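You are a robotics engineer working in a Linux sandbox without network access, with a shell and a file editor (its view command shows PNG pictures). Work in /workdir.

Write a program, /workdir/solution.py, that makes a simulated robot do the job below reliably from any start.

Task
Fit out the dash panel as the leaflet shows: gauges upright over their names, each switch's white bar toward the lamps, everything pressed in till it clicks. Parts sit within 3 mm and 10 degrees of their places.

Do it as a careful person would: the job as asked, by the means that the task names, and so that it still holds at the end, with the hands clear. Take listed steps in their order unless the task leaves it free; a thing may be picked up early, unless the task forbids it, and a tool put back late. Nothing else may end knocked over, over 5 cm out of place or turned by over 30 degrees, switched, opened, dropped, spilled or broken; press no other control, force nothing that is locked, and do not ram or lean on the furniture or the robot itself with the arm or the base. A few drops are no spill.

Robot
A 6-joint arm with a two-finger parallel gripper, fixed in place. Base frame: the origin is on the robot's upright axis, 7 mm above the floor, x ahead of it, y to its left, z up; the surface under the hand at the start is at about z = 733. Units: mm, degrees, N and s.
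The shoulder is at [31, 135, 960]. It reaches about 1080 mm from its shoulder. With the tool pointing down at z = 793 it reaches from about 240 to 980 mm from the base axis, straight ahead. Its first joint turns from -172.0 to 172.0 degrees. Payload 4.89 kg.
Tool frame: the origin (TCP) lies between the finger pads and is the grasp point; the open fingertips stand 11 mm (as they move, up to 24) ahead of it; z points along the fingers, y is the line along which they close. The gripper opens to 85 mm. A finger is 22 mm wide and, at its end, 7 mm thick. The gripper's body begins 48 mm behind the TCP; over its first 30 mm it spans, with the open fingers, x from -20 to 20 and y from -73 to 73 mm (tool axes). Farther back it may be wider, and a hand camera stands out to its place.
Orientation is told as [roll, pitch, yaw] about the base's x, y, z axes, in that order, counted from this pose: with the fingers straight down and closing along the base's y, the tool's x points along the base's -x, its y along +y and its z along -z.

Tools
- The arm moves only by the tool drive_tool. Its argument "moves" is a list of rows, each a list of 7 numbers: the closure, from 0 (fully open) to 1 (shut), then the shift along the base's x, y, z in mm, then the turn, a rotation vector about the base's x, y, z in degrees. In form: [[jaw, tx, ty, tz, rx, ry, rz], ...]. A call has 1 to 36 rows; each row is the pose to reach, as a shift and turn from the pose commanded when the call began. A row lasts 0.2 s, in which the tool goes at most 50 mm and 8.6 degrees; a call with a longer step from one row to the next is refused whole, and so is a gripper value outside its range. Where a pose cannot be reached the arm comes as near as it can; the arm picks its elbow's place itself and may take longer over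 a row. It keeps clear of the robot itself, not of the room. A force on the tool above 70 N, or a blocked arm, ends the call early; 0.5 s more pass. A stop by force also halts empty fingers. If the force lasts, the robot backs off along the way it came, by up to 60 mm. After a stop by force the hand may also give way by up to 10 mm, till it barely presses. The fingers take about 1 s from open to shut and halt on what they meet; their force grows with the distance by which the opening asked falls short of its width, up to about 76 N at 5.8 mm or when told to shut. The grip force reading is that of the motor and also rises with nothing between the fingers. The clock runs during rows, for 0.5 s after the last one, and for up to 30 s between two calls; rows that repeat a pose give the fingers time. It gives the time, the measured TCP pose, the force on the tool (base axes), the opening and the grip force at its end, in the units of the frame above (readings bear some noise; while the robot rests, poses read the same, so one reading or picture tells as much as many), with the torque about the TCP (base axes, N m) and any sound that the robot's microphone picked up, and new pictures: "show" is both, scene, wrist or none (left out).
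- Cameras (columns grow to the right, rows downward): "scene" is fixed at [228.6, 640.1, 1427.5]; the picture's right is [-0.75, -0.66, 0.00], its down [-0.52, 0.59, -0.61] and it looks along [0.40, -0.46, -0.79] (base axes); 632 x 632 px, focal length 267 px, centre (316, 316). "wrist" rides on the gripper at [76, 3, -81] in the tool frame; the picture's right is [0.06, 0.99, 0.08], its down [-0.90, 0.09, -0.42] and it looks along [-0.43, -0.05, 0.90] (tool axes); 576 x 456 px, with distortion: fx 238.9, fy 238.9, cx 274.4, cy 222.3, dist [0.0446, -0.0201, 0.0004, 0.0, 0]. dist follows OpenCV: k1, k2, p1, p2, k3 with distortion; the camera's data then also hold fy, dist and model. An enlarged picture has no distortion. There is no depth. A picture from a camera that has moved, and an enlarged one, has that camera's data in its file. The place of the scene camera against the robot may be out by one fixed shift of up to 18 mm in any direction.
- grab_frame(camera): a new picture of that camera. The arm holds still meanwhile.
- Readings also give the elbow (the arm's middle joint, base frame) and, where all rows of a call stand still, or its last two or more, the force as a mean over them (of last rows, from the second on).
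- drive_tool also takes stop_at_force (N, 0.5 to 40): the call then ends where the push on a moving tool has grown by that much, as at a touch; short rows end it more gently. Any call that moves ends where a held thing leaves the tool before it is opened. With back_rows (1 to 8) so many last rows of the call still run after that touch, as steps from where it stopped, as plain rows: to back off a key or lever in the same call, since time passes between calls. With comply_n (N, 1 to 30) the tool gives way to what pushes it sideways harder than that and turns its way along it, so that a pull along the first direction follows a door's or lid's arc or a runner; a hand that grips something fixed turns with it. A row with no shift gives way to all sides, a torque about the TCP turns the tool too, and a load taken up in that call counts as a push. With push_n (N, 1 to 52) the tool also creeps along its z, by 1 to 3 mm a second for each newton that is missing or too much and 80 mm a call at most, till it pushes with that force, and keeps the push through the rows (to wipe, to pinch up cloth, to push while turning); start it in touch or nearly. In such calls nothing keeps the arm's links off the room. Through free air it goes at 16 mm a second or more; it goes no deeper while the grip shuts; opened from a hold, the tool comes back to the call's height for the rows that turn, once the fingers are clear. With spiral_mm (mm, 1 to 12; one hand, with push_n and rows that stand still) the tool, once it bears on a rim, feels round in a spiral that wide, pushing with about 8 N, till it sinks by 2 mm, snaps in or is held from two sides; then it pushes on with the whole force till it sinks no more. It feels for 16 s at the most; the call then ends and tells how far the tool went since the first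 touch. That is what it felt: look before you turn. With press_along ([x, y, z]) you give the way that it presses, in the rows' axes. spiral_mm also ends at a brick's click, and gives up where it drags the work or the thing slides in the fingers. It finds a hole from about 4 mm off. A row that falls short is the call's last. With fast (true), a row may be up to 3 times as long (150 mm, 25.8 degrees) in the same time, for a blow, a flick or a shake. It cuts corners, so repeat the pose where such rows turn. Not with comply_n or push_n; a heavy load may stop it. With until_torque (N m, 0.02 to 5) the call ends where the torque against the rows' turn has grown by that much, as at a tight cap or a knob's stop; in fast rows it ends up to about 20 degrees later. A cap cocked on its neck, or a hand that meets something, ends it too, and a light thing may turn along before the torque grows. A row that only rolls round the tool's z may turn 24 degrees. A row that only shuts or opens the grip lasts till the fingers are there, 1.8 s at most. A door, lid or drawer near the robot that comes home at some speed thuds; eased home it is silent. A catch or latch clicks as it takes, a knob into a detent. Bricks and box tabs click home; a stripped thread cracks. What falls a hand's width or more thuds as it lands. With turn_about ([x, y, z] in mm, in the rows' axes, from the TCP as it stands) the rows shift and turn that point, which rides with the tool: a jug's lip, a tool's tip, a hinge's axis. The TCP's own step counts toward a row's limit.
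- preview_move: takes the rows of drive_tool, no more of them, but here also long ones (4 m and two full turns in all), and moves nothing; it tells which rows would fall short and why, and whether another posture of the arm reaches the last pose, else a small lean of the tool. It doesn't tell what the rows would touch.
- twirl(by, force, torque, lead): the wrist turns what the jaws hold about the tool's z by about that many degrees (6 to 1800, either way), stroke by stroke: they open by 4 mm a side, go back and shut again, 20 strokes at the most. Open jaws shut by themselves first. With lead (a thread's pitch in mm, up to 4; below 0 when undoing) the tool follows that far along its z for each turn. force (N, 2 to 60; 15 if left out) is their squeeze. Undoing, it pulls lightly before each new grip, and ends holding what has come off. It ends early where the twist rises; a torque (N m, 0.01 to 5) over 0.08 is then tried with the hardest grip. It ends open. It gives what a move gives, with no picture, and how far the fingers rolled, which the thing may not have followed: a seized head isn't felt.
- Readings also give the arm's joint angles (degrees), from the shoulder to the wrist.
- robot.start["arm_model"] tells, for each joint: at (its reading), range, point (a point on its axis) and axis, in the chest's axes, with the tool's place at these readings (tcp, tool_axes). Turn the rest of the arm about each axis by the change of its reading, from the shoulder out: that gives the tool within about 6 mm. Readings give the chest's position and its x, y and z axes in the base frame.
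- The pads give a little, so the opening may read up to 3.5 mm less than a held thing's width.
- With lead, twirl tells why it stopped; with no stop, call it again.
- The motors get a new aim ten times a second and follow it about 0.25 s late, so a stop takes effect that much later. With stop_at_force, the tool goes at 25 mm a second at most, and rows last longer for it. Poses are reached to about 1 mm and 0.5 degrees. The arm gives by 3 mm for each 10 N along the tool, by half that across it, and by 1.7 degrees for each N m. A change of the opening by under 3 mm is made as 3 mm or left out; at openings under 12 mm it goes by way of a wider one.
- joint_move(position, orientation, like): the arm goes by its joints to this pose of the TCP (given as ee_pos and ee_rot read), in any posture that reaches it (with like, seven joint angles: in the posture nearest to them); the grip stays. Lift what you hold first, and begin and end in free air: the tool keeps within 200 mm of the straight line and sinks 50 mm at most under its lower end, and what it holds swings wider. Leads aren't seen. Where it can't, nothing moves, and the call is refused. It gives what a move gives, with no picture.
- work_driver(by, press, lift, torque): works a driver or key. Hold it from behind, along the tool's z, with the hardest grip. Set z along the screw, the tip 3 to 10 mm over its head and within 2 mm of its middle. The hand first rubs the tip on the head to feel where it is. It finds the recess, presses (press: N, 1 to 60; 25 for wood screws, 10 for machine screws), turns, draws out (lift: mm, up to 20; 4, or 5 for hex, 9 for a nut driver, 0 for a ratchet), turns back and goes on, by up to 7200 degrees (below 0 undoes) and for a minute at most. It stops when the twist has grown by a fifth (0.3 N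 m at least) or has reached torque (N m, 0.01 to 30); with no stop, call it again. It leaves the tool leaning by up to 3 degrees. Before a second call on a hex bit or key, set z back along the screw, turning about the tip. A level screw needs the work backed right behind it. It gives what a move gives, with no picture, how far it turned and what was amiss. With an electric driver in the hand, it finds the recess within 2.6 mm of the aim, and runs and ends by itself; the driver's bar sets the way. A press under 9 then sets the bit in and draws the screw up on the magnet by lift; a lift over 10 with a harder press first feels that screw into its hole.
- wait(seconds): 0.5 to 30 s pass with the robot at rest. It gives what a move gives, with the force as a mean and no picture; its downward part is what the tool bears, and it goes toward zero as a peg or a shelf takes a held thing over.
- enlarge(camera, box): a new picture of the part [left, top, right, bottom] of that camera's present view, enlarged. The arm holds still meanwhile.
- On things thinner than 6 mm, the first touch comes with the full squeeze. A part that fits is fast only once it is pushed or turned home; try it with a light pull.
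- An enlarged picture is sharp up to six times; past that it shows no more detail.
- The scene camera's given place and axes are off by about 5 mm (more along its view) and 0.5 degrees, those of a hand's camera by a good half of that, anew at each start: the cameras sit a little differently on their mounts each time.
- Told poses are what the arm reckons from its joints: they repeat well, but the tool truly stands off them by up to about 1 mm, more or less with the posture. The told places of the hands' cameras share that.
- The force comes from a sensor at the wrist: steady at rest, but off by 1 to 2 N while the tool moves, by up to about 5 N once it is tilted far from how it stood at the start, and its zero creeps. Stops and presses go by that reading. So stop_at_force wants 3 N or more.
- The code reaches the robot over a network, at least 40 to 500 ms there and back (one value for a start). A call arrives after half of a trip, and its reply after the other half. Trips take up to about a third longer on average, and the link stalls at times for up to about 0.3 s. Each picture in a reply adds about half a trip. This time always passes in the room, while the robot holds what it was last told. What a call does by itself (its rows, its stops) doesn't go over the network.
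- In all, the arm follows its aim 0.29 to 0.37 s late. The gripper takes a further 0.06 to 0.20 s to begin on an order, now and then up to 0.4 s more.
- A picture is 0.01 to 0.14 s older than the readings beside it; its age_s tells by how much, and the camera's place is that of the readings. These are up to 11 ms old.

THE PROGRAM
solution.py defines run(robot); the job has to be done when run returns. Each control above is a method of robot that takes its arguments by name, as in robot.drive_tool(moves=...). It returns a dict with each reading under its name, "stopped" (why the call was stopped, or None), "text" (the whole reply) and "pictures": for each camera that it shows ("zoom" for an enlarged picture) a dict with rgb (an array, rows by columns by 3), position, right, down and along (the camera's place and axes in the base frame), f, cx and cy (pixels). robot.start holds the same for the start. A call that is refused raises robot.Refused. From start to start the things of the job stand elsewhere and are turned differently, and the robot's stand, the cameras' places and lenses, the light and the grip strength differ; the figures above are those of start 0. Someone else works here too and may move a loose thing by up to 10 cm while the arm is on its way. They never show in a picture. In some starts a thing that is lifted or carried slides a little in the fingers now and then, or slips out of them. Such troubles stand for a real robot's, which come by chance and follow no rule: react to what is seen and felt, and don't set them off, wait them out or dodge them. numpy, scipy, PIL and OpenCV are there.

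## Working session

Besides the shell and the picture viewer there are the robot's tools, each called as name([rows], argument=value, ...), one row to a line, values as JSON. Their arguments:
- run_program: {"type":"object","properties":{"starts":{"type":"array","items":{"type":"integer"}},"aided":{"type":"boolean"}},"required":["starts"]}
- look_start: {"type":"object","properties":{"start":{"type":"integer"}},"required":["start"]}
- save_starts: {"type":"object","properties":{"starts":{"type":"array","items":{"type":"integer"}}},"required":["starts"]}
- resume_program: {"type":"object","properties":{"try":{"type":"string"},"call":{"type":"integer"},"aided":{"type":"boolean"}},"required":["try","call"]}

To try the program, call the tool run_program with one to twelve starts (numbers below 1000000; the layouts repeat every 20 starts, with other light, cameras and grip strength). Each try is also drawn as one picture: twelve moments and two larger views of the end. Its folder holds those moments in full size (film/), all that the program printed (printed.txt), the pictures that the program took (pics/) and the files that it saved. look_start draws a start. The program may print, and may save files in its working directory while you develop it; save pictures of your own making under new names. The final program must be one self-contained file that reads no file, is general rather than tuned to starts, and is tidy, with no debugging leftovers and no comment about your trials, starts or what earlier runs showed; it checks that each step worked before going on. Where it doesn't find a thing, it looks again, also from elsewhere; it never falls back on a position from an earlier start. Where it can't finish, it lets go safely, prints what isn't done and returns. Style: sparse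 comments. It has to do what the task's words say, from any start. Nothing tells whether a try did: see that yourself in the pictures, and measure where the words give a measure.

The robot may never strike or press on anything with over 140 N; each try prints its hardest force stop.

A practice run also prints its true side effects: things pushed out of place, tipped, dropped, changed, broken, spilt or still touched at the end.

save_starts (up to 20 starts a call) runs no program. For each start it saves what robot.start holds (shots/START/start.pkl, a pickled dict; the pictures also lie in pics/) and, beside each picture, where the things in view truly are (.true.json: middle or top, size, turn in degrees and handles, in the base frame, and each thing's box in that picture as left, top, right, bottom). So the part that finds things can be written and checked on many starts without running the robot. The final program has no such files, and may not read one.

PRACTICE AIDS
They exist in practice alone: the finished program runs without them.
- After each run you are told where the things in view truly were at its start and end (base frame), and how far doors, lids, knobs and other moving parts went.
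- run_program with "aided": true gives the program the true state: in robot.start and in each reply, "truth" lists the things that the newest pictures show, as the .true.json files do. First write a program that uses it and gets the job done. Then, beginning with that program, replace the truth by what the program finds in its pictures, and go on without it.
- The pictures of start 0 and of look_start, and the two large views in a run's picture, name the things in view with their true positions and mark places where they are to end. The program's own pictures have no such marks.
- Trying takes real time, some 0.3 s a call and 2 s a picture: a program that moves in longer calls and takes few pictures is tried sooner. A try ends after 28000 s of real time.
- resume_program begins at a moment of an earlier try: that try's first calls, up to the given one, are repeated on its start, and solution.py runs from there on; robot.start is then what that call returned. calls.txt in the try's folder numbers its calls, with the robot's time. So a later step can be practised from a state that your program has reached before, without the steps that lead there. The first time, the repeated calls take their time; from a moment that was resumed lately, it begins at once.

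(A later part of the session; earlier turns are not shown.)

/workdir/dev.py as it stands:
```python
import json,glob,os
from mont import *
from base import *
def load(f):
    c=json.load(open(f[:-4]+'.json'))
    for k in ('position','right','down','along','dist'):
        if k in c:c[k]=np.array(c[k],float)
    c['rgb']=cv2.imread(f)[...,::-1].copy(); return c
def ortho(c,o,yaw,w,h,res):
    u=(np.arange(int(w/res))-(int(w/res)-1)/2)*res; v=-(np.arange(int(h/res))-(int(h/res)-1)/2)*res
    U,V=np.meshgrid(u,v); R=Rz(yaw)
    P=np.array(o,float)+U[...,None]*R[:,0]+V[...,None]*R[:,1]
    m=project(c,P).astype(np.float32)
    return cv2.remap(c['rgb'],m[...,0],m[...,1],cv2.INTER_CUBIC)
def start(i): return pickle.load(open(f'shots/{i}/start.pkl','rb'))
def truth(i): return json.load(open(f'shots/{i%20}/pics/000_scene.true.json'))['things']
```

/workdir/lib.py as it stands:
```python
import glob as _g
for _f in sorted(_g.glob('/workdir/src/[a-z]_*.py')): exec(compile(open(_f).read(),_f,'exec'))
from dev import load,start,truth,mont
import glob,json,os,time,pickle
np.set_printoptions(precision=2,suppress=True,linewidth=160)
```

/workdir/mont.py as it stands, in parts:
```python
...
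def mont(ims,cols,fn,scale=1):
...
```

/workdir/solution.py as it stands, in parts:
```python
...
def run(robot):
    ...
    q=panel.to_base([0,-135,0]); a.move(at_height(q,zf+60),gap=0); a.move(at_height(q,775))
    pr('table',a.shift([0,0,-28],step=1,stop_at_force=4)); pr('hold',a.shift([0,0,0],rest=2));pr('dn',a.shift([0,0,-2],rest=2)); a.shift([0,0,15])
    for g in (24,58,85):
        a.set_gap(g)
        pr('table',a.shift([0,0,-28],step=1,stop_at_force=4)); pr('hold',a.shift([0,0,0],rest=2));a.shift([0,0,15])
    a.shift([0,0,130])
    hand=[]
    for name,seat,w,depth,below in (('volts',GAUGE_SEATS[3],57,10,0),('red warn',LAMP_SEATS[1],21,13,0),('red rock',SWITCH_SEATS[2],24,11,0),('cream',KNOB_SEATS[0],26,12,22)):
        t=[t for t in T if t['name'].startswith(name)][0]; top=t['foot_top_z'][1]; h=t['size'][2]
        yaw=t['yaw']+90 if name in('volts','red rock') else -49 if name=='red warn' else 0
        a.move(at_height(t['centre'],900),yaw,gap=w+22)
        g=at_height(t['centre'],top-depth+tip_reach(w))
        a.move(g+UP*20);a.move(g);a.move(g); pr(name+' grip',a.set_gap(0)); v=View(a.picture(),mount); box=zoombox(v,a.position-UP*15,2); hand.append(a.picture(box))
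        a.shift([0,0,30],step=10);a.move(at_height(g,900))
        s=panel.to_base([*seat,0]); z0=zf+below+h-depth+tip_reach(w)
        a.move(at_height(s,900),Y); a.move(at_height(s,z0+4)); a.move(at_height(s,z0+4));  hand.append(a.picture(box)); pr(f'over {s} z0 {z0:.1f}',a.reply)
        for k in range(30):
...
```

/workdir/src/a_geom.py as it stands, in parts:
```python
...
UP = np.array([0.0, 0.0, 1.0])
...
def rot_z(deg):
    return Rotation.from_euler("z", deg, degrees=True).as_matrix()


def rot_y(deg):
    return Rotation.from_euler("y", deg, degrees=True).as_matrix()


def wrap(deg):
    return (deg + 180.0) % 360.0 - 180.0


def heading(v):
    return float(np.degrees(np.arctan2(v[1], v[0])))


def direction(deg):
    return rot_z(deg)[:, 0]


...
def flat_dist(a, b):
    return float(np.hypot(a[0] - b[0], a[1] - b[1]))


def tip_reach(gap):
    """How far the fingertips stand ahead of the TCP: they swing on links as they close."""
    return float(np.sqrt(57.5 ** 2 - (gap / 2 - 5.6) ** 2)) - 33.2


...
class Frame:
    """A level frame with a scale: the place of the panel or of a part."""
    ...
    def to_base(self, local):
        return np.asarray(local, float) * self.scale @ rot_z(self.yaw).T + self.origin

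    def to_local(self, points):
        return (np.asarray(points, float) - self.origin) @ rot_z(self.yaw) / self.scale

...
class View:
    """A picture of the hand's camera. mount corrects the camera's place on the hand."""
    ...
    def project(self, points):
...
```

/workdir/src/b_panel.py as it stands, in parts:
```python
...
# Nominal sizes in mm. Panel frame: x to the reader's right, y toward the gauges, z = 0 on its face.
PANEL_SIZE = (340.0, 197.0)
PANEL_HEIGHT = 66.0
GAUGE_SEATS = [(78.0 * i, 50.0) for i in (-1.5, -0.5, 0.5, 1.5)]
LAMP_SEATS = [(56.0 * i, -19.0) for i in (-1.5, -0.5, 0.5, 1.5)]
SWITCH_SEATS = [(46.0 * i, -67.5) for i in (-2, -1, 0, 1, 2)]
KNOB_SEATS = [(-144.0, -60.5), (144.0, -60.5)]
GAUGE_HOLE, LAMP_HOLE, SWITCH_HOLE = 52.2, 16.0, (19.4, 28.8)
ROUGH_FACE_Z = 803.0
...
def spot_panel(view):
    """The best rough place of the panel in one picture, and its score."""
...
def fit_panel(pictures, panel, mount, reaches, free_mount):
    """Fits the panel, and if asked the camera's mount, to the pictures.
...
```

View /workdir/v/a.png

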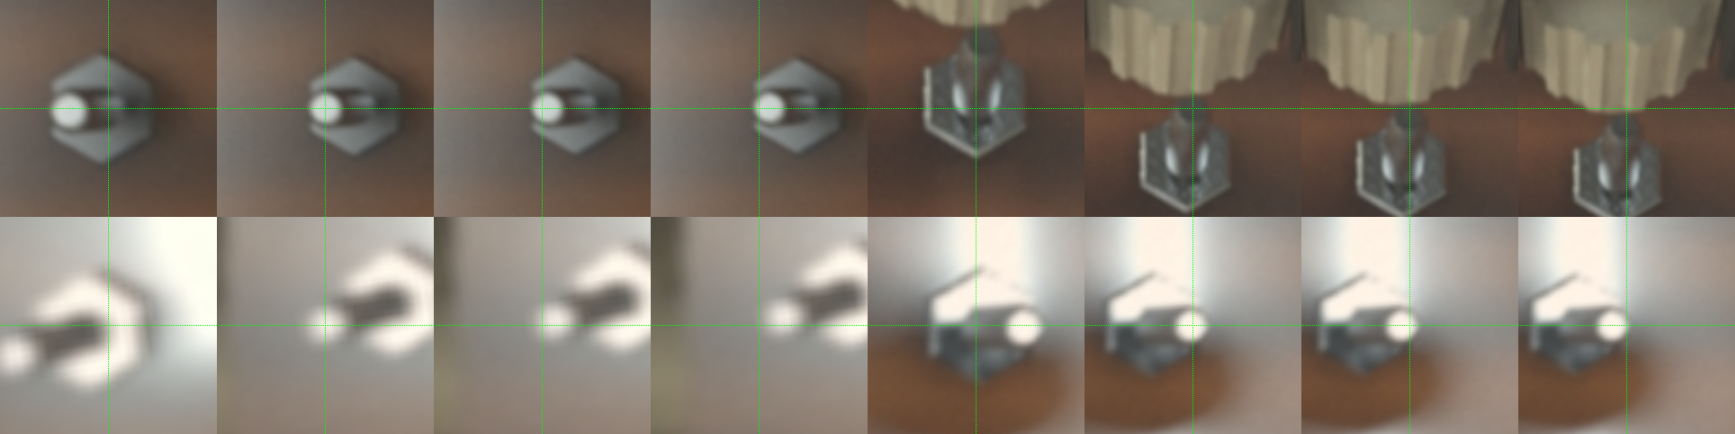

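```bash
cd /workdir; python3 -c "
from lib import *
for i in (0,3,6,7,8,13,22,101): s=start(i);print(s['joint angles'],s['chest position'],s['arm_model']['range'][4:])
"
python3 - <<'E'
s=open('/workdir/src/b_panel.py').read()
s=s.replace('(340.0, 197.0)','(340.0, 200.0)').replace('-67.5','-67.0').replace('[(-144.0, -60.5), (144.0, -60.5)]','[(-142.0, -60.0), (142.0, -60.0)]').replace('52.2, 16.0, (19.4, 28.8)','52.4, 16.0, (19.4, 28.4)\nSPINDLE_HEIGHT = 16.0')
open('/workdir/src/b_panel.py','w').write(s)
E
cat > src/c_parts.py <<'E'
# ---------------------------------------------------------------- the parts

@dataclass(frozen=True)
class Kind:
    """Nominal sizes of a part: a head, by which it is gripped, on a narrower body."""
    name: str
    colour: str
    width: float
    length: float
    height: float
    body: float
    sunk: float
    grip: float


GAUGES = {colour: Kind("gauge", colour, 58, 58, body + 11.5, body, body, body + 1.5)
          for colour, body in (("yellow", 29), ("red", 33), ("blue", 37), ("green", 41))}
LAMPS = {colour: Kind("lamp", colour, 21, 21, 36, 19.5, 19.5, 21.5)
         for colour in ("yellow", "red", "blue", "green")}
SWITCHES = {colour: Kind("switch", colour, 24, 33.5, 33.3, 19, 19, 20.5) for colour in ("black", "red")}
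KNOB = Kind("knob", "cream", 26, 26, 21, 8, -3, 6)


@dataclass(eq=False)
class Part:
    """A part, or a place for one. Its own y points to a dial's top or a switch's bar."""
    kind: Kind
    foot: np.ndarray
    yaw: float = 0.0
    score: float = 0.0

    def __str__(self):
        return f"{self.kind.colour} {self.kind.name}"


E
cat > src/l_room.py <<'E'
# ---------------------------------------------------------------- room for the hand

SHOULDER_OUT, SHOULDER_Z, WRIST_ASIDE = 60.0, 960.0, 121.0
ARM_LENGTH, WRIST_LINK, HAND_LENGTH = 817.0, 100.0, 242.0


@dataclass
class Pose:
    """The hand's pose. At yaw 0 its camera looks along x; a positive lean tips the fingers that way."""
    tcp: np.ndarray
    yaw: float
    lean: float = 0.0

    @property
    def turn(self):
        return rot_z(self.yaw) @ rot_y(-self.lean)

    def raised(self, by):
        return replace(self, tcp=self.tcp + UP * by)

    def at_height(self, z):
        return replace(self, tcp=at_height(self.tcp, z))

    def posture(self):
        """The bearing of the arm, and the length of it that is to spare."""
        back = self.turn[:, 2]
        wrist = self.tcp + back * HAND_LENGTH
        bearing = heading(wrist) - np.degrees(np.arcsin(WRIST_ASIDE / max(np.hypot(*wrist[:2]), WRIST_ASIDE)))
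        link = np.cross(direction(bearing + 90), back)
        joint = wrist - WRIST_LINK * link / np.linalg.norm(link)
        return bearing, ARM_LENGTH - np.hypot(joint @ direction(bearing) - SHOULDER_OUT, joint[2] - SHOULDER_Z)

    def twist(self):
        return wrap(self.yaw - self.posture()[0])

    def hull(self, gap):
        """Points on the outside of the fingers, the gripper and its camera."""
        half, tip = gap / 2, tip_reach(gap)
        rings = [(11, half, -tip), (11, half + 7, -tip), (11, half + 14, 17 - tip), (11, half + 17, 32 - tip),
                 (14, half + 33, 45 - tip), (20, 73, 48), (20, 36, 48), (38, 40, 80), (20, 73, 90), (45, 45, 150)]
        points = [(i * x, j * y, z) for x, y, z in rings for i in (-1, 0, 1) for j in (-1, 1)]
        points += [(x, y, z) for x, z in ((-55, 85), (-80, 72), (-100, 66), (-115, 95)) for y in (-45, -15, 15, 45)]
        return np.array(points) @ self.turn.T + self.tcp


@dataclass
class Block:
    """An upright obstacle with rounded corners. Its top may rise along its own y."""
    top: np.ndarray
    yaw: float
    width: float
    length: float
    radius: float = 0.0
    slope: float = 0.0

    def distance(self, points):
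        local = (points - self.top) @ rot_z(self.yaw)
        out = np.abs(local[:, :2]) - [self.width / 2 - self.radius, self.length / 2 - self.radius]
        side = np.linalg.norm(np.maximum(out, 0), axis=1) + np.minimum(out.max(1), 0) - self.radius
        above = (local[:, 2] - self.slope * local[:, 1]) / np.hypot(1, self.slope)
        return float(np.where((side > 0) & (above > 0), np.hypot(side, above), np.maximum(side, above)).min())


def part_block(part, scale):
    kind = part.kind
    radius = 0 if kind.name == "switch" else kind.width / 2
    return Block(part.foot + UP * kind.height * scale, part.yaw, kind.width * scale, kind.length * scale,
                 radius * scale)


def grip_pose(part, scale, spin, lean):
    """The hand on the part's head, with the lowest corner of the fingertips at the grip height."""
    pose = Pose(part.foot, part.yaw + spin, lean)
    ahead, _, back = pose.turn.T
    slide = np.clip(lean / 5, -5, 5)
    dip = (11 - abs(slide)) * abs(ahead[2])
    tips = part.foot + UP * (part.kind.grip * scale + dip) + ahead * slide
    return replace(pose, tcp=tips + back * tip_reach(part.kind.width * scale))


def choose_grip(part, seat, scale, blocks):
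    """The (spin, lean) that leaves most room at the part and at its seat, and that room."""
    width = part.kind.width * scale
    options = []
    for lean in (0, 8, 15, 22, 29, 36, -15, -22, -29, -36):
        for spin in (90, -90) if part.kind.name == "switch" else range(-180, 180, 10):
            pick, place = grip_pose(part, scale, spin, lean), place_pose(seat, scale, spin, lean)
            twist = max(abs(pick.twist()), abs(place.twist()))
            spare = min(pick.posture()[1], pick.raised(60).posture()[1])
            if twist > 165 or spare < 6:
                continue
            hull = np.vstack([pick.hull(width + OPEN_BY), place.hull(width + RELEASE_BY)])
            room = min(block.distance(hull) for block in blocks)
            options.append((min(room, 6) + min(room, 15) / 4 - twist / 60 - abs(lean) / 8, spin, lean, room))
        if options and max(options)[3] > 6:
            break
    return max(options)[1:] if options else None


def place_pose(seat, scale, spin, lean):
    """Lamps and knobs have no right way round, so the hand may face the panel with them."""
    return grip_pose(seat, scale, spin if seat.kind.name in ("gauge", "switch") else 90, lean)


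E
sed -i 's/^ARM_LENGTH, WRIST_LINK, HAND_LENGTH = .*/&\nOPEN_BY, RELEASE_BY = 13.0, 8.0/' src/l_room.py
python3 - <<'E'
s=open('/workdir/src/l_room.py').read()
s=s.replace('def choose_grip(part, seat, scale, blocks):','def choose_grip(part, seat, scale, blocks, panel_blocks):')
s=s.replace('''            hull = np.vstack([pick.hull(width + OPEN_BY), place.hull(width + RELEASE_BY)])
            room = min(block.distance(hull) for block in blocks)
''','''            at_part = pick.hull(width + OPEN_BY)
            at_both = np.vstack([at_part, place.hull(width + RELEASE_BY)])
            room = min([b.distance(at_both) for b in blocks] + [b.distance(at_part) for b in panel_blocks])
''')
open('/workdir/src/l_room.py','w').write(s)
s=open('/workdir/src/a_geom.py').read()
s=s.replace('''    return Rotation.from_euler("z", deg, degrees=True).as_matrix()''','''    c, s = np.cos(np.radians(deg)), np.sin(np.radians(deg))
    return np.array([[c, -s, 0], [s, c, 0], [0, 0, 1]])''').replace('''    return Rotation.from_euler("y", deg, degrees=True).as_matrix()''','''    c, s = np.cos(np.radians(deg)), np.sin(np.radians(deg))
    return np.array([[c, 0, s], [0, 1, 0], [-s, 0, c]])''')
open('/workdir/src/a_geom.py','w').write(s)
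E
cat > src/m_arm.py <<'E'
# ---------------------------------------------------------------- the arm

FULL_GAP = 85.0
TOOL_DOWN = np.diag([-1.0, 1.0, -1.0])


class Arm:
    def __init__(self, robot):
        self.robot = robot
        self.reply = robot.start
        self.jaw = 0.0
        self.clicks = 0
        self.wide = dict(robot.start["pictures"]["wrist"], hand=self.hand)

    @property
    def position(self):
        return np.array(self.reply["ee_pos"], float)

    @property
    def turn(self):
        return Rotation.from_euler("xyz", self.reply["ee_rot"], degrees=True).as_matrix()

    @property
    def pose(self):
        turn = self.turn
        return Pose(self.position, heading(turn[:, 1]) - 90, np.degrees(np.arctan2(turn[2, 0], turn[2, 2])))

    @property
    def gap(self):
        return float(self.reply["finger_gap"])

    @property
    def hand(self):
        return self.position, self.turn @ TOOL_DOWN, self.gap

    @property
    def force(self):
        return np.array(self.reply.get("mean force", self.reply["wrist_force"]), float)

    def drive(self, rows, gap=None, **options):
        """Runs the rows; true if they ran to their end."""
        if gap is not None:
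            self.jaw = float(np.clip(1 - gap / FULL_GAP, 0, 1))
        moves = [[self.jaw] + [float(v) for v in row] for row in rows]
        self.reply = self.robot.drive_tool(moves=moves, **options)
        heard = str(self.reply.get("heard", ""))
        self.clicks += "snap" in heard or "click" in heard
        return not self.reply["stopped"]

    def move(self, *poses, gap=None, step=45.0, **options):
        """Goes through the poses in straight lines, turning the way the wrist allows."""
        nodes = [np.r_[p.tcp, p.posture()[0] + p.twist(), p.lean] for p in (self.pose, *poses)]
        path = []
        for a, b in zip(nodes, nodes[1:]):
            count = int(max(np.linalg.norm((b - a)[:3]) / step, np.linalg.norm((b - a)[3:]) / 7.5)) + 1
            path += [Pose(n[:3], *n[3:]) for n in np.linspace(a, b, count + 1)[1:]]
        while path:
            here, turn = self.position, self.turn
            leg = list(itertools.takewhile(lambda p: abs(p.yaw - path[0].yaw) < 150, path[:36]))
            path = path[len(leg):]
            rows = [np.r_[p.tcp - here, Rotation.from_matrix(p.turn @ turn.T).as_rotvec(degrees=True)] for p in leg]
            if not self.drive(rows, gap, **options):
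                return False
        return True

    def settle(self, pose):
        for _ in range(3):
            twist = Rotation.from_matrix(pose.turn @ self.turn.T).magnitude()
            if flat_dist(pose.tcp, self.position) < 0.5 and np.degrees(twist) < 0.8:
                break
            self.move(pose)

    def shift(self, by, step=45.0, rest=0, **options):
        count = int(np.linalg.norm(by) / step) + 1
        rows = [np.r_[np.asarray(by, float) * (i + 1) / count, 0, 0, 0] for i in range(count)]
        return self.drive(rows + rows[-1:] * rest, **options)

    def set_gap(self, gap):
        self.drive(np.zeros((2, 6)), gap)

    def picture(self):
        self.wide = dict(self.robot.grab_frame(camera="wrist")["pictures"]["wrist"], hand=self.hand)
        return self.wide

    def close_up(self, point, span):
        """An enlarged picture that shows about span mm round the point."""
        view, (tcp, axes, _) = View(self.wide), self.wide["hand"]
        point = axes @ self.hand[1].T @ (point - self.position) + tcp
        size = np.array(view.rgb.shape[1::-1])
        share = span * view.focal[0] / ((point - view.position) @ view.axes[:, 2]) / size[1]
        half = size * np.clip(share, 1 / 6, 0.9) / 2
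        middle = np.clip(view.project(point), half, size - half)
        box = [int(v) for v in np.r_[middle - half, middle + half]]
        return dict(self.robot.enlarge(camera="wrist", box=box)["pictures"]["zoom"], hand=self.hand)


E
cat > rec.py <<'E'
import pickle
np.set_printoptions(precision=2,suppress=True,linewidth=160)
STD=('time','ee_pos','ee_rot','wrist_force','torque','finger_gap','grasp_force','joint','elbow','chest','mean force')
class Rec:
    """Practice wrapper: logs replies and picture data to files."""
    def __init__(s,robot):
        s.r=robot; s.start=robot.start; s.Refused=robot.Refused; s.meta=[]; s.last=robot.start; s.tag=''; s.n=0; s.truth=robot.start.get('truth'); s.f=open('log.txt','w')
    def log(s,*a): print(*a,file=s.f,flush=True)
    def __getattr__(s,name):
        def call(**kw):
            import inspect
            who=[f.function for f in inspect.stack(0)[1:6]]
            who='<'.join(w for w in who if w not in('drive','run','<module>'))
            r=getattr(s.r,name)(**kw); s.n+=1
            if 'ee_pos' in r:
                s.last=r
                s.log('  #',s.n,r['time'],who,r['ee_pos'],r['ee_rot'],'F',r.get('mean force',r['wrist_force']),'g',r['finger_gap'],r['grasp_force'],*['!!'+l for l in r['text'].split('\n') if not l.startswith(STD)])
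            for c,p in (r.get('pictures') or {}).items():
                s.truth=r.get('truth')
                L=s.last; hand=(np.array(L['ee_pos']),Rotation.from_euler('xyz',L['ee_rot'],degrees=True).as_matrix()@TOOL_DOWN,L['finger_gap'])
                s.log('  # pic',len(s.meta),who)
                s.meta.append(dict({k:v for k,v in p.items() if k!='rgb'},hand=hand,tag=s.tag,who=who,truth=s.truth,n=s.n,cam=c))
                pickle.dump(s.meta,open('meta.pkl','wb'))
            return r
        return call
E
cat > exp2.py <<'E'
COL={'fuel':'yellow','oil':'green','water':'blue','volts':'red','orange':'yellow'}
def tparts(T):
    out=[]
    for t in T or []:
        w=t['name'].split(); c=COL.get(w[0],w[0])
        k={'gauge':GAUGES,'lamp':LAMPS,'switch':SWITCHES,'knob':{'cream':KNOB}}.get(w[-1],{}).get(c)
        if k: p=Part(k,at_height(t['centre'],t['foot_top_z'][0]),t['yaw']); p.t=t; out.append(p)
    return out
def run(robot):
    R=Rec(robot); a=Arm(R); log=R.log
    R.tag='over'; a.move(Pose(np.array([690,0,1150.]),0)); over=a.picture()
    sc,panel=spot_panel(View(over)); log('spot',sc,panel)
    def P(loc,turn=0,lean=0): return Pose(panel.origin+rot_z(panel.yaw)@np.array(loc,float),panel.yaw+90+turn,lean)
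    pics=[]; R.tag='cal'
    for loc,turn in (((0,40,140),0),((-60,0,120),90),((-90,20,60),0),((90,20,60),0),((60,0,120),-90)):
        a.move(P(loc,turn)); pics.append(a.picture())
        if len(pics)==1: panel,mount,ok=fit_panel(pics,spot_panel(View(pics[0]))[1],np.zeros(6),(4,2),False)
    panel,mount,ok=fit_panel(pics,panel,mount,(10,8,6,4,2,1.5),True); log('fit',panel,mount,ok)
    a.move(P((0,0,42)),gap=0); a.shift([0,0,-34],step=1,stop_at_force=4)
    dz=a.position[2]-tip_reach(0)-panel.origin[2]; panel.origin[2]+=dz; mount[:3]+=View(pics[0]).axes.T@UP*dz
    S=panel.scale; face=panel.origin[2]; table=face-66*S; log('touch',dz,panel,mount,'table',table)
    pickle.dump((panel.origin,panel.yaw,panel.scale,mount),open('cal.pkl','wb'))
    R.tag='leaf'; a.move(P((0,0,70)),P((30,50,170),0,35),gap=85); a.picture(); TT=list(R.truth)+list(robot.start['truth'])
    R.tag='survey'
    for loc in ((-290,60,180),(-290,-130,180),(310,-130,180),(310,60,180)):
        a.move(P(loc)); a.picture(); TT=list(R.truth)+TT
    parts=[]
    def update(T):
        new=tparts(T)
        for p in new:
            same=[q for q in parts if q.kind==p.kind]; cnt={'black':4,'cream':2}.get(p.kind.colour,1)
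            q=min(same,key=lambda q:flat_dist(q.foot,p.foot),default=None)
            if q is not None and flat_dist(q.foot,p.foot)>8:
                free=[q for q in same if all(flat_dist(q.foot,n.foot)>8 for n in new if n.kind==q.kind) and not q.score]
                q=min(free,key=lambda q:flat_dist(q.foot,p.foot),default=None) if len(same)>=cnt else None
            if q is None: parts.append(p)
            else:
                if q is not held and flat_dist(q.foot,p.foot)>3: log('MOVED',q,q.foot,q.yaw,p.t,'call',R.n)
                q.foot,q.yaw,q.t=p.foot,p.yaw,p.t
    held=None
    for t in TT[::-1]: update([t])
    extra={t['name']:t for t in TT[::-1] if not tparts([t])}; log('extra',extra,len(parts))
    fixed=[]
    if 'lamp block' in extra: t=extra['lamp block']; fixed.append(Block(at_height(t['centre'],t['foot_top_z'][1]),t['yaw'],*t['size'][:2]))
    if 'leaflet' in extra: t=extra['leaflet']; fixed.append(Block(np.array(t['centre']),t['yaw'],*t['size'][:2],0,t['size'][2]/t['size'][1])); log('leaflet',panel.to_local(t['centre'])*S,t['yaw']-panel.yaw,t['size'],S)
    pb=[Block(panel.origin,panel.yaw,340*S,200*S),Block(at_height(panel.origin,table+12),panel.yaw,400*S,210*S)]
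    seats=[Part(k,panel.to_base([*xy,-k.sunk]),panel.yaw) for k,xy in zip([GAUGES[c] for c in('yellow','green','blue','red')]+[LAMPS[c] for c in('green','red','blue','yellow')]+[SWITCHES[c] for c in('black','black','red','black','black')]+[KNOB]*2,GAUGE_SEATS+LAMP_SEATS+SWITCH_SEATS+KNOB_SEATS)]
    def travel(p,**kw):
        via=[]
        for q in (a.pose,p):
            l=panel.to_local(q.tcp); z=max(q.tcp[2],face+100); up=q.at_height(z)
            via.append([up]+([replace(up,tcp=up.tcp-direction(panel.yaw+90)*(l[1]-60)*S)] if l[1]>70 else []))
        return a.move(*via[0],*via[1][::-1],p,**kw)
    done=0
    for seat in seats:
      k=seat.kind; w=k.width*S
      for attempt in range(4):
        held=None
        c=[p for p in parts if p.kind==k and not p.score and p.t['tilt']<12 and p.foot[2]>table-5]
        opts=[(choose_grip(p,seat,S,fixed+[part_block(q,S) for q in parts if q is not p],pb),p) for p in c]
        opts=[o for o in opts if o[0]]
        if not opts: log('NONE',seat,[p.t for p in parts if p.kind==k and not p.score]); break
        (spin,lean,room),part=max(opts,key=lambda o:o[0][2]); log('PART',part,part.foot,spin,lean,round(room,1))
        def gp():
            z=part.foot[2]
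            for zz in (table,table+8*S):
                if abs(z-zz)<2.5:z=zz
            return grip_pose(replace(part,foot=at_height(part.foot,z)),S,spin,lean)
        g=gp(); travel(g.raised(45),gap=min(85,w+40)); old=part.foot.copy()
        R.tag='hover '+str(part); a.close_up(part.foot+UP*k.height*S,w+60); update(R.truth)
        if flat_dist(old,part.foot)>4: continue
        if not any(flat_dist(p.foot,old)<4 for p in tparts(R.truth)):
            log('GONE'); a.move(g.raised(150)); R.tag='search'; a.picture(); update(R.truth)
            if flat_dist(old,part.foot)>4: continue
        a.move(g.raised(25),gap=w+OPEN_BY); a.move(g,step=5,stop_at_force=8); a.settle(g); a.set_gap(0); held=part
        if abs(a.gap-w)>4:
            log('MISSED',a.gap); held=None; a.set_gap(w+13); a.move(g.raised(150)); R.tag='search'; a.picture(); update(R.truth); continue
        def inhand(tag):
            R.tag=tag+' '+str(part); a.close_up(a.position-a.turn[:,2]*18,w+45)
            ps=[p for p in tparts(R.truth) if p.kind==k and flat_dist(p.foot,a.position)<40]
            for p in ps[:1]: log('   inhand',tag,(p.t['centre']-a.position)@a.turn,round(wrap(p.yaw-a.pose.yaw)),p.t['tilt'],a.gap); part.foot=p.foot
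        inhand('grip')
        pl=place_pose(seat,S,spin,lean); pl.tcp[2]+=a.position[2]-g.tcp[2]
        run_in=(k.sunk if k is not KNOB else 13)*S
        a.shift(UP*25,step=12)
        ok=travel(pl.raised(run_in+6))
        if a.gap>w-5: a.settle(pl.raised(run_in+6)); inhand('held')
        if a.gap<w-5:
            log('LOST',a.position,panel.to_local(a.position)); held=None; a.move(a.pose.at_height(face+150),gap=85); R.tag='search'; a.picture(); update(R.truth)
            R.grab_frame(camera='scene'); update(R.truth); continue
        a.shift(-UP*(run_in+9),step=3,stop_at_force=6); left=a.position[2]-pl.tcp[2]; n=a.clicks
        if left>run_in*.55:
            log('   RIM',left); a.drive(np.zeros((30,6)),push_n=15,spiral_mm=5,press_along=[0,0,-1]); left=a.position[2]-pl.tcp[2]
        tot=0;F=0
        if left<run_in*.55:
            while a.clicks==n and F<55 and tot<45:
                d=6 if F<38 else 3; a.shift(-UP*d,step=3,rest=2); tot+=d; F=a.force[2]
        log('   pressed',round(left,1),round(a.position[2]-pl.tcp[2],1),'F',a.force,'tot',tot,'click',a.clicks-n)
        a.shift(UP*tot,step=10); a.set_gap(w+RELEASE_BY); a.shift(UP*40,step=15)
        if a.clicks==n:
            top=Pose(seat.foot+UP*(k.height*S+24),panel.yaw+90); a.move(top.raised(35),gap=0); a.shift(-UP*40,step=3,stop_at_force=6);tot=0;F=0; left=a.position[2]-top.tcp[2]
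            while left<6 and a.clicks==n and F<55 and tot<45:
                d=6 if F<38 else 3; a.shift(-UP*d,step=3,rest=2); tot+=d; F=a.force[2]
            log('   TOP',left,a.position[2]-top.tcp[2],F,a.clicks-n); a.shift(UP*(tot+40),step=15)
        part.score=1; part.foot=seat.foot; part.yaw=seat.yaw; done+=a.clicks>n; break
    held=None; R.tag='final'; travel(P((0,40,140)),gap=85); a.picture(); update(R.truth)
    print('clicks',done)
E
cat src/[a-z]_*.py rec.py exp2.py > solution.py; python3 -c "import solution"
```

```text
[12.3, -2.8, 0.0, 100.3, 97.5, 90.0, 12.3] [0.1, 0.1, 960.0] [[-66.0, 273.0], [-170.0, 170.0], [-175.0, 175.0]]
[-47.7, 4.3, 0.0, 95.9, 100.2, 90.0, -47.7] [-0.0, 0.0, 960.2] [[-66.0, 273.0], [-170.0, 170.0], [-175.0, 175.0]]
[32.6, -16.2, 0.0, 110.2, 94.0, 90.0, 32.6] [-0.0, -0.0, 959.9] [[-66.0, 273.0], [-170.0, 170.0], [-175.0, 175.0]]
[38.2, 10.8, 0.0, 95.2, 106.0, 90.0, 38.2] [-0.1, 0.1, 960.0] [[-66.0, 273.0], [-170.0, 170.0], [-175.0, 175.0]]
[-80.5, 16.5, 0.0, 87.6, 104.2, 90.0, -80.5] [0.1, -0.1, 959.9] [[-66.0, 273.0], [-170.0, 170.0], [-175.0, 175.0]]
[37.8, 0.9, 0.0, 99.2, 100.1, 89.9, 37.8] [0.2, -0.1, 959.9] [[-66.0, 273.0], [-170.0, 170.0], [-175.0, 175.0]]
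[49.0, 0.8, 0.0, 101.2, 102.0, 90.0, 49.0] [0.2, 0.1, 960.1] [[-66.0, 273.0], [-170.0, 170.0], [-175.0, 175.0]]
[-54.2, -13.5, 0.0, 106.9, 93.3, 90.0, -54.2] [-0.1, -0.1, 960.0] [[-66.0, 273.0], [-170.0, 170.0], [-175.0, 175.0]]
```

run_program(starts=[1,8], aided=true)

```text
start 1: the program ran to its end; ended at 442 s after 271 calls; force stops 0; side effects: none; picture: runs/007_start1/film.png
truly, at the start (base frame, mm): fuel gauge middle [705.0, 528.0, 767.0], turned -86.0 degrees; oil gauge middle [675.0, 634.0, 773.0], turned -141.0 degrees; water gauge middle [823.0, 636.0, 771.0], turned -53.0 degrees; volts gauge middle [610.0, 520.0, 769.0], turned -116.0 degrees; green warning lamp middle [832.0, -137.0, 773.0], turned 0.0 degrees; red warning lamp middle [775.0, 3.0, 773.0], turned -118.0 degrees; blue warning lamp middle [794.0, -44.0, 773.0], turned -6.0 degrees; orange warning lamp middle [813.0, -90.0, 773.0], turned 34.0 degrees; black rocker switch middle [706.0, -22.0, 763.0], turned -84.0 degrees; black rocker switch middle [713.0, -73.0, 763.0], turned -133.0 degrees; red rocker switch middle [550.0, -68.0, 763.0], turned -53.0 degrees; black rocker switch middle [637.0, -45.0, 763.0], turned 82.0 degrees; black rocker switch middle [691.0, -119.0, 763.0], turned 148.0 degrees; cream knob middle [514.0, 475.0, 757.0], turned -97.0 degrees; cream knob middle [538.0, 611.0, 757.0], turned -103.0 degrees; lamp block middle [804.0, -67.0, 757.0], turned -68.0 degrees
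truly, at the end (base frame, mm): fuel gauge middle [739.0, 385.0, 803.0], turned -85.0 degrees; oil gauge middle [746.0, 307.0, 797.0], turned -84.0 degrees; water gauge middle [754.0, 228.0, 799.0], turned -85.0 degrees; volts gauge middle [762.0, 150.0, 803.0], turned -86.0 degrees; green warning lamp middle [673.0, 345.0, 811.0], turned 26.0 degrees; red warning lamp middle [678.0, 289.0, 811.0], turned -94.0 degrees; blue warning lamp middle [684.0, 233.0, 811.0], turned 16.0 degrees; orange warning lamp middle [689.0, 177.0, 811.0], turned 57.0 degrees; black rocker switch middle [637.0, 210.0, 811.0], turned -84.0 degrees; black rocker switch middle [628.0, 302.0, 811.0], turned -84.0 degrees; red rocker switch middle [633.0, 256.0, 811.0], turned -84.0 degrees; black rocker switch middle [637.0, -45.0, 763.0], turned 82.0 degrees; black rocker switch middle [624.0, 348.0, 811.0], turned -85.0 degrees; cream knob middle [654.0, 114.0, 827.0], turned -124.0 degrees; cream knob middle [626.0, 399.0, 827.0], turned -155.0 degrees; leaflet middle [943.0, 335.0, 887.0], turned -79.0 degrees
clicks 14

start 8: the program ran to its end; ended at 697 s after 334 calls; force stops 0; side effects: none; picture: runs/007_start8/film.png
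truly, at the start (base frame, mm): fuel gauge middle [659.0, -230.0, 760.0], turned -76.0 degrees; oil gauge middle [819.0, -328.0, 767.0], turned 169.0 degrees; water gauge middle [955.0, -412.0, 765.0], turned -171.0 degrees; volts gauge middle [889.0, -147.0, 762.0], turned -139.0 degrees; green warning lamp middle [447.0, -756.0, 767.0], turned -168.0 degrees; red warning lamp middle [374.0, -834.0, 767.0], turned 87.0 degrees; blue warning lamp middle [483.0, -717.0, 767.0], turned 105.0 degrees; orange warning lamp middle [410.0, -795.0, 767.0], turned 108.0 degrees; black rocker switch middle [401.0, -666.0, 757.0], turned -150.0 degrees; black rocker switch middle [331.0, -691.0, 757.0], turned -135.0 degrees; red rocker switch middle [279.0, -723.0, 757.0], turned -138.0 degrees; black rocker switch middle [368.0, -570.0, 757.0], turned -135.0 degrees; black rocker switch middle [299.0, -644.0, 757.0], turned -169.0 degrees; cream knob middle [778.0, -231.0, 750.0], turned -125.0 degrees; cream knob middle [708.0, -174.0, 750.0], turned -155.0 degrees; lamp block middle [428.0, -775.0, 749.0], turned -133.0 degrees
truly, at the end (base frame, mm): fuel gauge middle [732.0, -423.0, 799.0], turned -141.0 degrees; oil gauge middle [666.0, -475.0, 793.0], turned -141.0 degrees; water gauge middle [601.0, -527.0, 795.0], turned -142.0 degrees; volts gauge middle [536.0, -579.0, 797.0], turned -143.0 degrees; green warning lamp middle [658.0, -387.0, 807.0], turned -141.0 degrees; red warning lamp middle [611.0, -424.0, 807.0], turned 119.0 degrees; blue warning lamp middle [564.0, -462.0, 807.0], turned 119.0 degrees; orange warning lamp middle [517.0, -499.0, 807.0], turned 129.0 degrees; black rocker switch middle [633.0, -341.0, 807.0], turned -141.0 degrees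; black rocker switch middle [479.0, -464.0, 807.0], turned -141.0 degrees; red rocker switch middle [556.0, -403.0, 807.0], turned -141.0 degrees; black rocker switch middle [517.0, -434.0, 807.0], turned -141.0 degrees; black rocker switch middle [594.0, -372.0, 807.0], turned -141.0 degrees; cream knob middle [441.0, -503.0, 824.0], turned -152.0 degrees; cream knob middle [679.0, -314.0, 824.0], turned 168.0 degrees; leaflet middle [806.0, -695.0, 876.0], turned -148.0 degrees
clicks 15
```

```bash
cd /workdir; for r in 007_start1 007_start8; do grep -v '^  #' runs/$r/log.txt | sed 's/np.float64//g; s/  */ /g' | cut -c1-330 | awk '/inhand|pressed/{printf "%s;", $0; next}{printf "\n%s", $0}' | sed 's/inhand//g'; done; grep '!!' runs/007_start*/log.txt | sed 's/.*!!//' | sed 's/[0-9.]\+/N/g' | sort | uniq -c
```

```text
spot 0.7023250460624695 Frame(origin=array([705.5 , 267.14, 803. ]), yaw=-84.41529469587192, scale=1.04)
fit Frame(origin=array([700.59, 261.9 , 808.16]), yaw=(-84.46388545035114), scale=(1.0084265466085232)) [ 1.65 -6.74 8.33 -0.01 0.19 0.29] 0.9349070100143062
touch 5.611521783806438 Frame(origin=array([700.59, 261.9 , 813.77]), yaw=(-84.46388545035114), scale=(1.0084265466085232)) [ 1.43 -4.39 3.24 -0.01 0.19 0.29] table 747.217193295072
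extra {'lamp block': {'name': 'lamp block', 'centre': [804.0, -67.0, 757.0], 'size': [201.0, 60.0, 20.0], 'yaw': -68.0, 'tilt': 0, 'foot_top_z': [746.0, 767.0]}, 'leaflet': {'name': 'leaflet', 'centre': [943.0, 335.0, 887.0], 'size': [444.0, 203.0, 280.0], 'yaw': -79.0, 'tilt': 0, 'foot_top_z': [746.0, 1027.0]}} 15
leaflet [-49.37 248.33 73.23] 5.4638854503511425 [444.0, 203.0, 280.0] 1.0084265466085232
PART yellow gauge [705. 528. 747.] 110 0 26.5  grip [ 0.17 0.01 -30.5 ] -110 0 58.5;  held [ -0.06 -0.27 -30.4 ] -110 0 58.5; pressed 0.2 -1.1 F [-2.58 -0.14 10.74] tot 6 click 1;
PART green gauge [675. 634. 747.] 140 0 21.1  grip [ 0.28 -0.34 -36.2 ] -140 0 58.0;  held [ -0.04 0.44 -35.8 ] -140 0 58.0; pressed 0.3 -1.0 F [-13.98 -3.4 57.67] tot 30 click 0;
PART blue gauge [823. 636. 746.] 90 22 9.0  grip [-10.13 -0.52 -35.72] -90 0 58.5;  held [-10.71 -0.26 -34.94] -90 0 58.5;
 RIM 33.65563014835277 pressed -0.6 -0.9 F [-6.76 -1. 34.49] tot 18 click 1;
PART red gauge [610. 520. 746.] 130 0 15.1  grip [ -0.31 -0.48 -32.8 ] -130 0 58.5;  held [ 0.84 0.6 -32.39] -130 1 58.5;
 RIM 29.421923961918765 pressed -1.5 -1.5 F [0.11 0.7 5.66] tot 0 click 1;
PART green lamp [ 832. -137. 755.] -20 0 10.6  grip [ -0.37 0.02 -28.5 ] 20 0 22.0;  held [ -0.35 0.54 -28.7 ] 20 0 22.0; pressed 0.6 -0.4 F [-7.14 -2.17 23.87] tot 12 click 1;
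PART red lamp [775. 3. 755.] 100 0 10.6  grip [ -0.45 -0.04 -28.5 ] -100 0 22.0;  held [ -0.54 0.16 -28.5 ] -100 1 21.2; pressed 0.8 -0.4 F [-9.97 -2.41 36.04] tot 18 click 1;
PART blue lamp [794. -44. 755.] -10 0 10.6  grip [ -0.56 0.05 -28.2 ] 10 0 22.0;  held [ 0.21 0.65 -28.7 ] 10 0 22.0; pressed 1.2 -0.3 F [-10.15 1.97 37.78] tot 18 click 1;
PART yellow lamp [813. -90. 755.] -50 0 10.6  grip [ -0.25 0.79 -28.5 ] 50 0 22.0;  held [ -0.23 0.21 -28.6 ] 50 1 22.0;
 RIM 16.875577955571885 pressed 0.8 -0.8 F [-5.52 0.41 24.89] tot 12 click 1;
PART black switch [ 691. -119. 746.] 90 0 26.5  grip [ 0.48 -0.98 -29.2 ] -90 0 24.0;  held [ 0.13 0.28 -28.5 ] -90 0 24.0; pressed 1.2 0.1 F [-7.81 -1.27 25.21] tot 12 click 1;
PART black switch [713. -73. 746.] 90 0 6.3  grip [ 0.05 -0.64 -29.1 ] -90 0 24.0;  held [ -0.01 0.26 -28.9 ] -90 0 24.0; pressed 1.3 0.3 F [-11.6 -2.07 38.44] tot 18 click 1;
PART red switch [550. -68. 746.] 90 0 6.3  grip [ -0.4 1.22 -28.9 ] -90 0 24.0;  held [ -1.29 0.63 -28.3 ] -90 0 24.0; pressed 1.8 0.5 F [-8.54 0.81 38.92] tot 18 click 1;
PART black switch [706. -22. 746.] 90 0 6.3  grip [ -0.2 0.99 -28.6 ] -90 0 24.0;  held [ -0.18 0.68 -28.1 ] -90 0 24.0; pressed 1.3 -0.1 F [-8.18 2.38 39.31] tot 18 click 1;
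NONE black switch [{'name': 'black rocker switch', 'centre': [637.0, -45.0, 763.0], 'size': [24.0, 34.0, 34.0], 'yaw': 82.0, 'tilt': 0, 'foot_top_z': [746.0, 780.0]}]
PART cream knob [538. 611. 747.] 160 0 13.9  grip [ -0.45 0.13 -20.6 ] -160 0 26.0;  held [ 0.22 0.19 -19.8 ] -161 1 26.0; pressed 1.4 0.1 F [-10.58 -4.1 42.63] tot 21 click 1;
PART cream knob [514. 475. 747.] 130 0 17.3  grip [ 0.41 -0.22 -20.2 ] -130 0 26.0;  held [ 0.75 0.03 -20.6 ] -129 0 26.0;
 RIM 10.21856828401178 pressed 1.4 0.0 F [-6.4 1.37 27.09] tot 12 click 1;
spot 0.39049050211906433 Frame(origin=array([ 602.21, -468.99, 803. ]), yaw=-140.6856537905981, scale=1.1)
fit Frame(origin=array([ 600.47, -458.95, 769.51]), yaw=(-141.47848314488482), scale=(1.0709017820812032)) [ 2.43 -17.96 36. -0.09 0.27 -0.05] 0.9543031226199543
touch 39.56031117775353 Frame(origin=array([ 600.47, -458.95, 809.07]), yaw=(-141.47848314488482), scale=(1.0709017820812032)) [-0.87 -2.62 -0.31 -0.09 0.27 -0.05] table 738.3938277538753
extra {'lamp block': {'name': 'lamp block', 'centre': [428.0, -775.0, 749.0], 'size': [214.0, 64.0, 21.0], 'yaw': -133.0, 'tilt': 0, 'foot_top_z': [739.0, 760.0]}, 'leaflet': {'name': 'leaflet', 'centre': [806.0, -695.0, 876.0], 'size': [435.0, 200.0, 275.0], 'yaw': -148.0, 'tilt': 0, 'foot_top_z': [739.0, 1014.0]}} 15
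leaflet [-13.79 312.69 66.93] -6.5215168551151805 [435.0, 200.0, 275.0] 1.0709017820812032
PART yellow gauge [ 659. -230. 739.] 30 0 18.7
MOVED yellow gauge [ 659. -230. 739.] -76.0 {'name': 'fuel gauge', 'centre': [604.0, -223.0, 760.0], 'size': [62.0, 62.0, 43.0], 'yaw': -72.0, 'tilt': 0, 'foot_top_z': [739.0, 782.0]} call 26
PART yellow gauge [ 604. -223. 739.] 70 0 16.9  grip [ -0.9 -0.08 -29.2 ] -70 0 62.1;  held [ -0.86 -0.66 -29.4 ] -70 0 62.1; pressed 0.5 -0.9 F [-8.46 6.32 59.32] tot 33 click 0;
 TOP 0.6112841348315214 -0.7887158651684558 43.77 1
PART green gauge [ 819. -328. 739.] 130 0 16.5  grip [ -0.29 -0.59 -35.8 ] -130 0 62.1;  held [ 0.52 0.14 -35.9 ] -130 1 62.1;
 RIM 39.82745544797001 pressed 0.4 -1.3 F [-6.14 9.05 42.94] tot 24 click 1;
PART blue gauge [ 955. -412. 739.] 130 22 14.8  grip [ -9.86 -0.67 -35.48] -130 0 62.1;  held [-10.28 0.15 -35.75] -130 0 62.1;
 RIM 36.543848319645235 pressed 0.2 -1.5 F [-6.46 11.38 43.41] tot 24 click 1;
PART red gauge [ 889. -147. 739.] 130 0 16.5  grip [ 0.77 -0.13 -31.2 ] -130 0 62.1;  held [ 1.48 0.07 -31.09] -130 0 62.1; pressed 0.5 -0.4 F [-8.41 12.71 57.79] tot 30 click 0;
 TOP 0.5112841348314987 -0.7887158651684558 45.54 1
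PART green lamp [ 447. -756. 747.] 90 0 11.0  grip [ 0.84 0.23 -27. ] -90 0 22.8;  held [ 0.34 -0.05 -27. ] -90 0 22.8; pressed 0.7 -0.3 F [-5.72 5.24 23.49] tot 12 click 1;
PART red lamp [ 374. -834. 747.] -170 0 11.0  grip [ 0.09 -0.03 -26.6 ] 170 0 23.1;  held [ -0.14 -0.48 -26.5 ] 170 1 23.1; pressed 0.9 -0.4 F [-6.1 9.2 35.66] tot 18 click 1;
PART blue lamp [ 483. -717. 747.] -170 0 11.0  grip [ -0.48 -0.48 -29.1 ] 171 0 21.6;  held [ -0.04 -0.31 -29.2 ] 171 1 21.6; pressed 1.0 -0.1 F [-3.85 5.55 23.15] tot 12 click 1;
PART yellow lamp [ 410. -795. 747.] -180 0 11.0  grip [ 0.1 -0.3 -27. ] -180 0 22.8;  held [ 0.23 0.11 -26.7 ] -180 0 22.8; pressed 0.7 -0.6 F [-4.45 7.79 36.52] tot 18 click 1;
PART black switch [ 401. -666. 739.] 90 0 23.2  grip [ -0.23 0.06 -27.2 ] -90 0 25.5;  held [ 0.27 -0.16 -27.6 ] -90 1 25.5; pressed 1.4 0.1 F [-10.75 10.2 49.98] tot 24 click 1;
PART black switch [ 299. -644. 739.] 90 0 6.8  grip [ 0.25 0.28 -27.5 ] -90 0 25.5;  held [ 0.71 0.12 -27.71] -90 1 25.5;
 RIM 16.967616242183453 pressed 1.7 -0.0 F [-5.75 6.73 44.66] tot 21 click 1;
PART red switch [ 279. -723. 739.] 90 0 6.8  grip [ -0.17 -0.03 -26.9 ] -90 0 25.5;  held [ -0.14 -0.95 -27.31] -91 1 25.5; pressed 2.6 0.3 F [-5.24 9.69 52.65] tot 27 click 1;
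PART black switch [ 368. -570. 739.] 90 0 6.8  grip [ 0.59 -0.59 -27.2 ] -90 0 25.5;  held [ 0.58 -0.54 -27.7 ] -90 0 25.5;
 RIM 17.1676162421835 pressed 1.5 0.1 F [-3.17 6.44 38.32] tot 18 click 1;
PART black switch [ 331. -691. 739.] 90 0 6.8  grip [ 0.14 -0.52 -26.9 ] -90 0 25.5;  held [ 0.38 -0.12 -27.3 ] -90 0 25.5; pressed 1.4 0.2 F [-4.6 10.01 46.15] tot 21 click 1;
PART cream knob [ 708. -174. 739.] 140 0 14.4  grip [ -0.28 0.14 -18.3 ] -140 0 27.6;  held [ -0.23 0.11 -17.7 ] -141 1 27.6; pressed 1.4 0.1 F [-5. 3.71 23.3 ] tot 12 click 1;
PART cream knob [ 778. -231. 739.] 100 0 14.9  grip [ 0.17 -0.37 -18.4 ] -100 0 27.3;  held [ 0.06 0.26 -18.3 ] -100 0 27.3; pressed 1.3 0.0 F [-2.28 5.3 25.02] tot 12 click 1;      2 heard: pop
     29 heard: snap
      8 stopped in row N: it sank and bears again, or is held from two sides; the commanded pose is now the measured one
     33 stopped in row N: the force on the tool changed by as much as was asked; the commanded pose now lies on the row's line, as far along as the tool got
```

```bash
cd /workdir; grep -h -B5 -A1 'heard: pop' runs/007_start*/log.txt | cut -c1-230; sed -n '/PART red switch/,/PART black/p' runs/007_start8/log.txt | cut -c1-150
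```

```text
  # 77 128.4 _run_code<_run_module_as_main [750.6, 227.6, 836.5] [0.1, -22.1, 5.4] F [-1.95, -0.52, 4.48] g 58.5 62.6 !!the tool went since the first touch: [-0.3, 0.1, -0.6] !!stopped in row 30: it sank and bears again, or is hel
  # 78 130.1 shift<_run_code [750.6, 227.7, 836.3] [-0.2, -22.3, 5.5] F [-2.54, -0.24, 11.43] g 58.5 62.7
  # 79 131.8 shift<_run_code [750.5, 227.7, 836.3] [-0.2, -22.5, 5.5] F [-4.6, -0.6, 22.96] g 58.5 62.9
  # 80 133.5 shift<_run_code [750.4, 227.7, 836.2] [-0.1, -22.6, 5.5] F [-6.76, -1.0, 34.49] g 58.5 62.6 !!heard: snap
   pressed -0.6 -0.9 F [-6.76 -1.   34.49] tot 18 click 1
  # 81 135.5 shift<_run_code [750.7, 227.0, 836.3] [0.1, -22.0, 5.4] F [-2.0, 0.1, 1.9] g 58.5 62.3 !!heard: pop
  # 82 136.8 set_gap<_run_code [751.0, 226.9, 835.4] [0.2, -22.0, 5.4] F [-0.06, -0.51, 0.48] g 66.8 0.0 !!heard: snap
--
  # 93 152.8 shift<_run_code [762.2, 149.1, 864.5] [0.0, 0.1, 45.4] F [-0.2, 0.3, -0.3] g 58.5 64.3 !!stopped in row 6: the force on the tool changed by as much as was asked; the commanded pose now lies on the row's line, as far a
   RIM 29.421923961918765
  # 94 160.8 _run_code<_run_module_as_main [761.6, 149.4, 833.6] [-0.4, -0.3, 45.5] F [0.11, 0.7, 5.66] g 58.0 64.5 !!the tool went since the first touch: [-0.6, 0.0, -1.4] !!heard: snap !!stopped in row 30: it sank and bears agai
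   pressed -1.5 -1.5 F [0.11 0.7  5.66] tot 0 click 1
  # 95 162.0 shift<_run_code [761.7, 149.4, 833.5] [-0.1, -0.3, 45.5] F [-0.08, 0.42, 0.77] g 58.0 64.7
  # 96 164.4 set_gap<_run_code [762.7, 149.0, 834.8] [0.8, -0.4, 45.0] F [0.06, 0.47, 0.33] g 66.8 0.0 !!heard: pop
  # 97 165.7 shift<_run_code [761.5, 149.4, 873.2] [-0.3, -0.5, 45.5] F [0.2, 0.3, 0.0] g 66.8 0.1
PART red switch [ 279. -723.  739.] 90 0 6.8
  # 246 523.6 move<travel [277.8, -723.2, 829.6] [0.2, -0.2, -47.8] F [0.7, -0.1, 0.6] g 65.7 0.0
  # pic 42 close_up<_run_code<_run_module_as_main
  # 248 526.4 move<_run_code [280.2, -722.9, 809.3] [0.0, 0.2, -48.3] F [1.1, -0.4, -0.4] g 38.4 0.1
  # 249 528.7 move<_run_code [279.0, -723.2, 783.6] [0.2, -0.2, -47.8] F [0.4, 0.2, 0.0] g 38.4 0.0
  # 250 530.8 set_gap<_run_code [279.0, -723.1, 783.9] [0.2, -0.2, -47.8] F [0.65, 0.17, 0.19] g 25.5 43.3
  # pic 43 close_up<inhand<_run_code
   inhand grip [ -0.17  -0.03 -26.9 ] -90 0 25.5
  # 252 533.3 shift<_run_code [279.0, -723.1, 809.1] [0.2, -0.2, -47.8] F [0.8, -0.2, -0.9] g 25.5 43.2
  # 253 537.4 move<travel [556.0, -402.5, 860.3] [-0.3, 0.2, -51.5] F [0.7, -0.5, -0.9] g 25.5 43.2
  # pic 44 close_up<inhand<_run_code
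   inhand held [ -0.14  -0.95 -27.31] -91 1 25.5
  # 255 541.5 shift<_run_code [555.8, -403.1, 836.8] [-0.2, -0.1, -51.4] F [1.1, -0.3, -0.7] g 25.5 43.0 !!stopped in row 10: the force on the tool ch
  # 256 543.6 shift<_run_code [555.7, -403.2, 835.7] [0.0, -0.3, -51.4] F [1.38, 0.45, 10.53] g 25.5 43.0
  # 257 545.7 shift<_run_code [555.9, -403.4, 835.6] [0.0, -0.3, -51.3] F [-0.61, 3.08, 23.59] g 25.5 42.0
  # 258 547.8 shift<_run_code [555.8, -403.4, 835.5] [0.0, -0.4, -51.3] F [-2.8, 5.8, 36.68] g 25.5 43.0
  # 259 550.0 shift<_run_code [555.8, -403.4, 835.4] [0.0, -0.4, -51.2] F [-4.62, 8.07, 47.98] g 25.5 42.8
  # 260 551.9 shift<_run_code [555.7, -403.0, 834.5] [0.1, -0.4, -51.3] F [-5.24, 9.69, 52.65] g 25.5 43.1 !!heard: snap
   pressed 2.6 0.3 F [-5.24  9.69 52.65] tot 27 click 1
  # 261 553.7 shift<_run_code [555.7, -403.0, 834.5] [0.1, -0.4, -51.3] F [4.6, -3.2, -4.8] g 25.5 43.1
  # 262 555.8 set_gap<_run_code [555.7, -403.0, 834.5] [0.1, -0.4, -51.3] F [0.79, -0.05, -0.23] g 33.6 0.1
  # 263 557.5 shift<_run_code [555.1, -402.8, 877.2] [-0.1, 0.0, -51.8] F [1.5, -0.2, -0.7] g 33.6 0.0
PART black switch [ 368. -570.  739.] 90 0 6.8
```

```bash
cd /workdir; cat >> lib.py <<'E'
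def loadrun(d,tag=None):
    if not os.path.isdir(d): d='runs/'+d
    M=pickle.load(open(d+'/meta.pkl','rb')); F=sorted(glob.glob(d+'/pics/*.png'),key=lambda f:(int(os.path.basename(f).split('_')[0]),f))[2:]
    assert len(M)==len(F),(len(M),len(F))
    out=[]
    for i,(m,f) in enumerate(zip(M,F)):
        m['i']=i; m['file']=f
        if tag is None or tag in m['tag']+' '+m['who']: m['rgb']=cv2.imread(f)[...,::-1].copy(); out.append(m)
    o,y,s,mount=pickle.load(open(d+'/cal.pkl','rb')) if os.path.exists(d+'/cal.pkl') else (np.zeros(3),0,1,np.zeros(6))
    return out,Frame(o,y,s),mount
E
python3 -c "
from lib import *
I=[]
for r in ('007_start1','007_start8'):
    M,_,_=loadrun(r); I+=[m['rgb'] for m in M if m['tag'] in('leaf','survey')][:4]
mont(I,4,'v/a.png',.8)"
```

```text
(no output)
```

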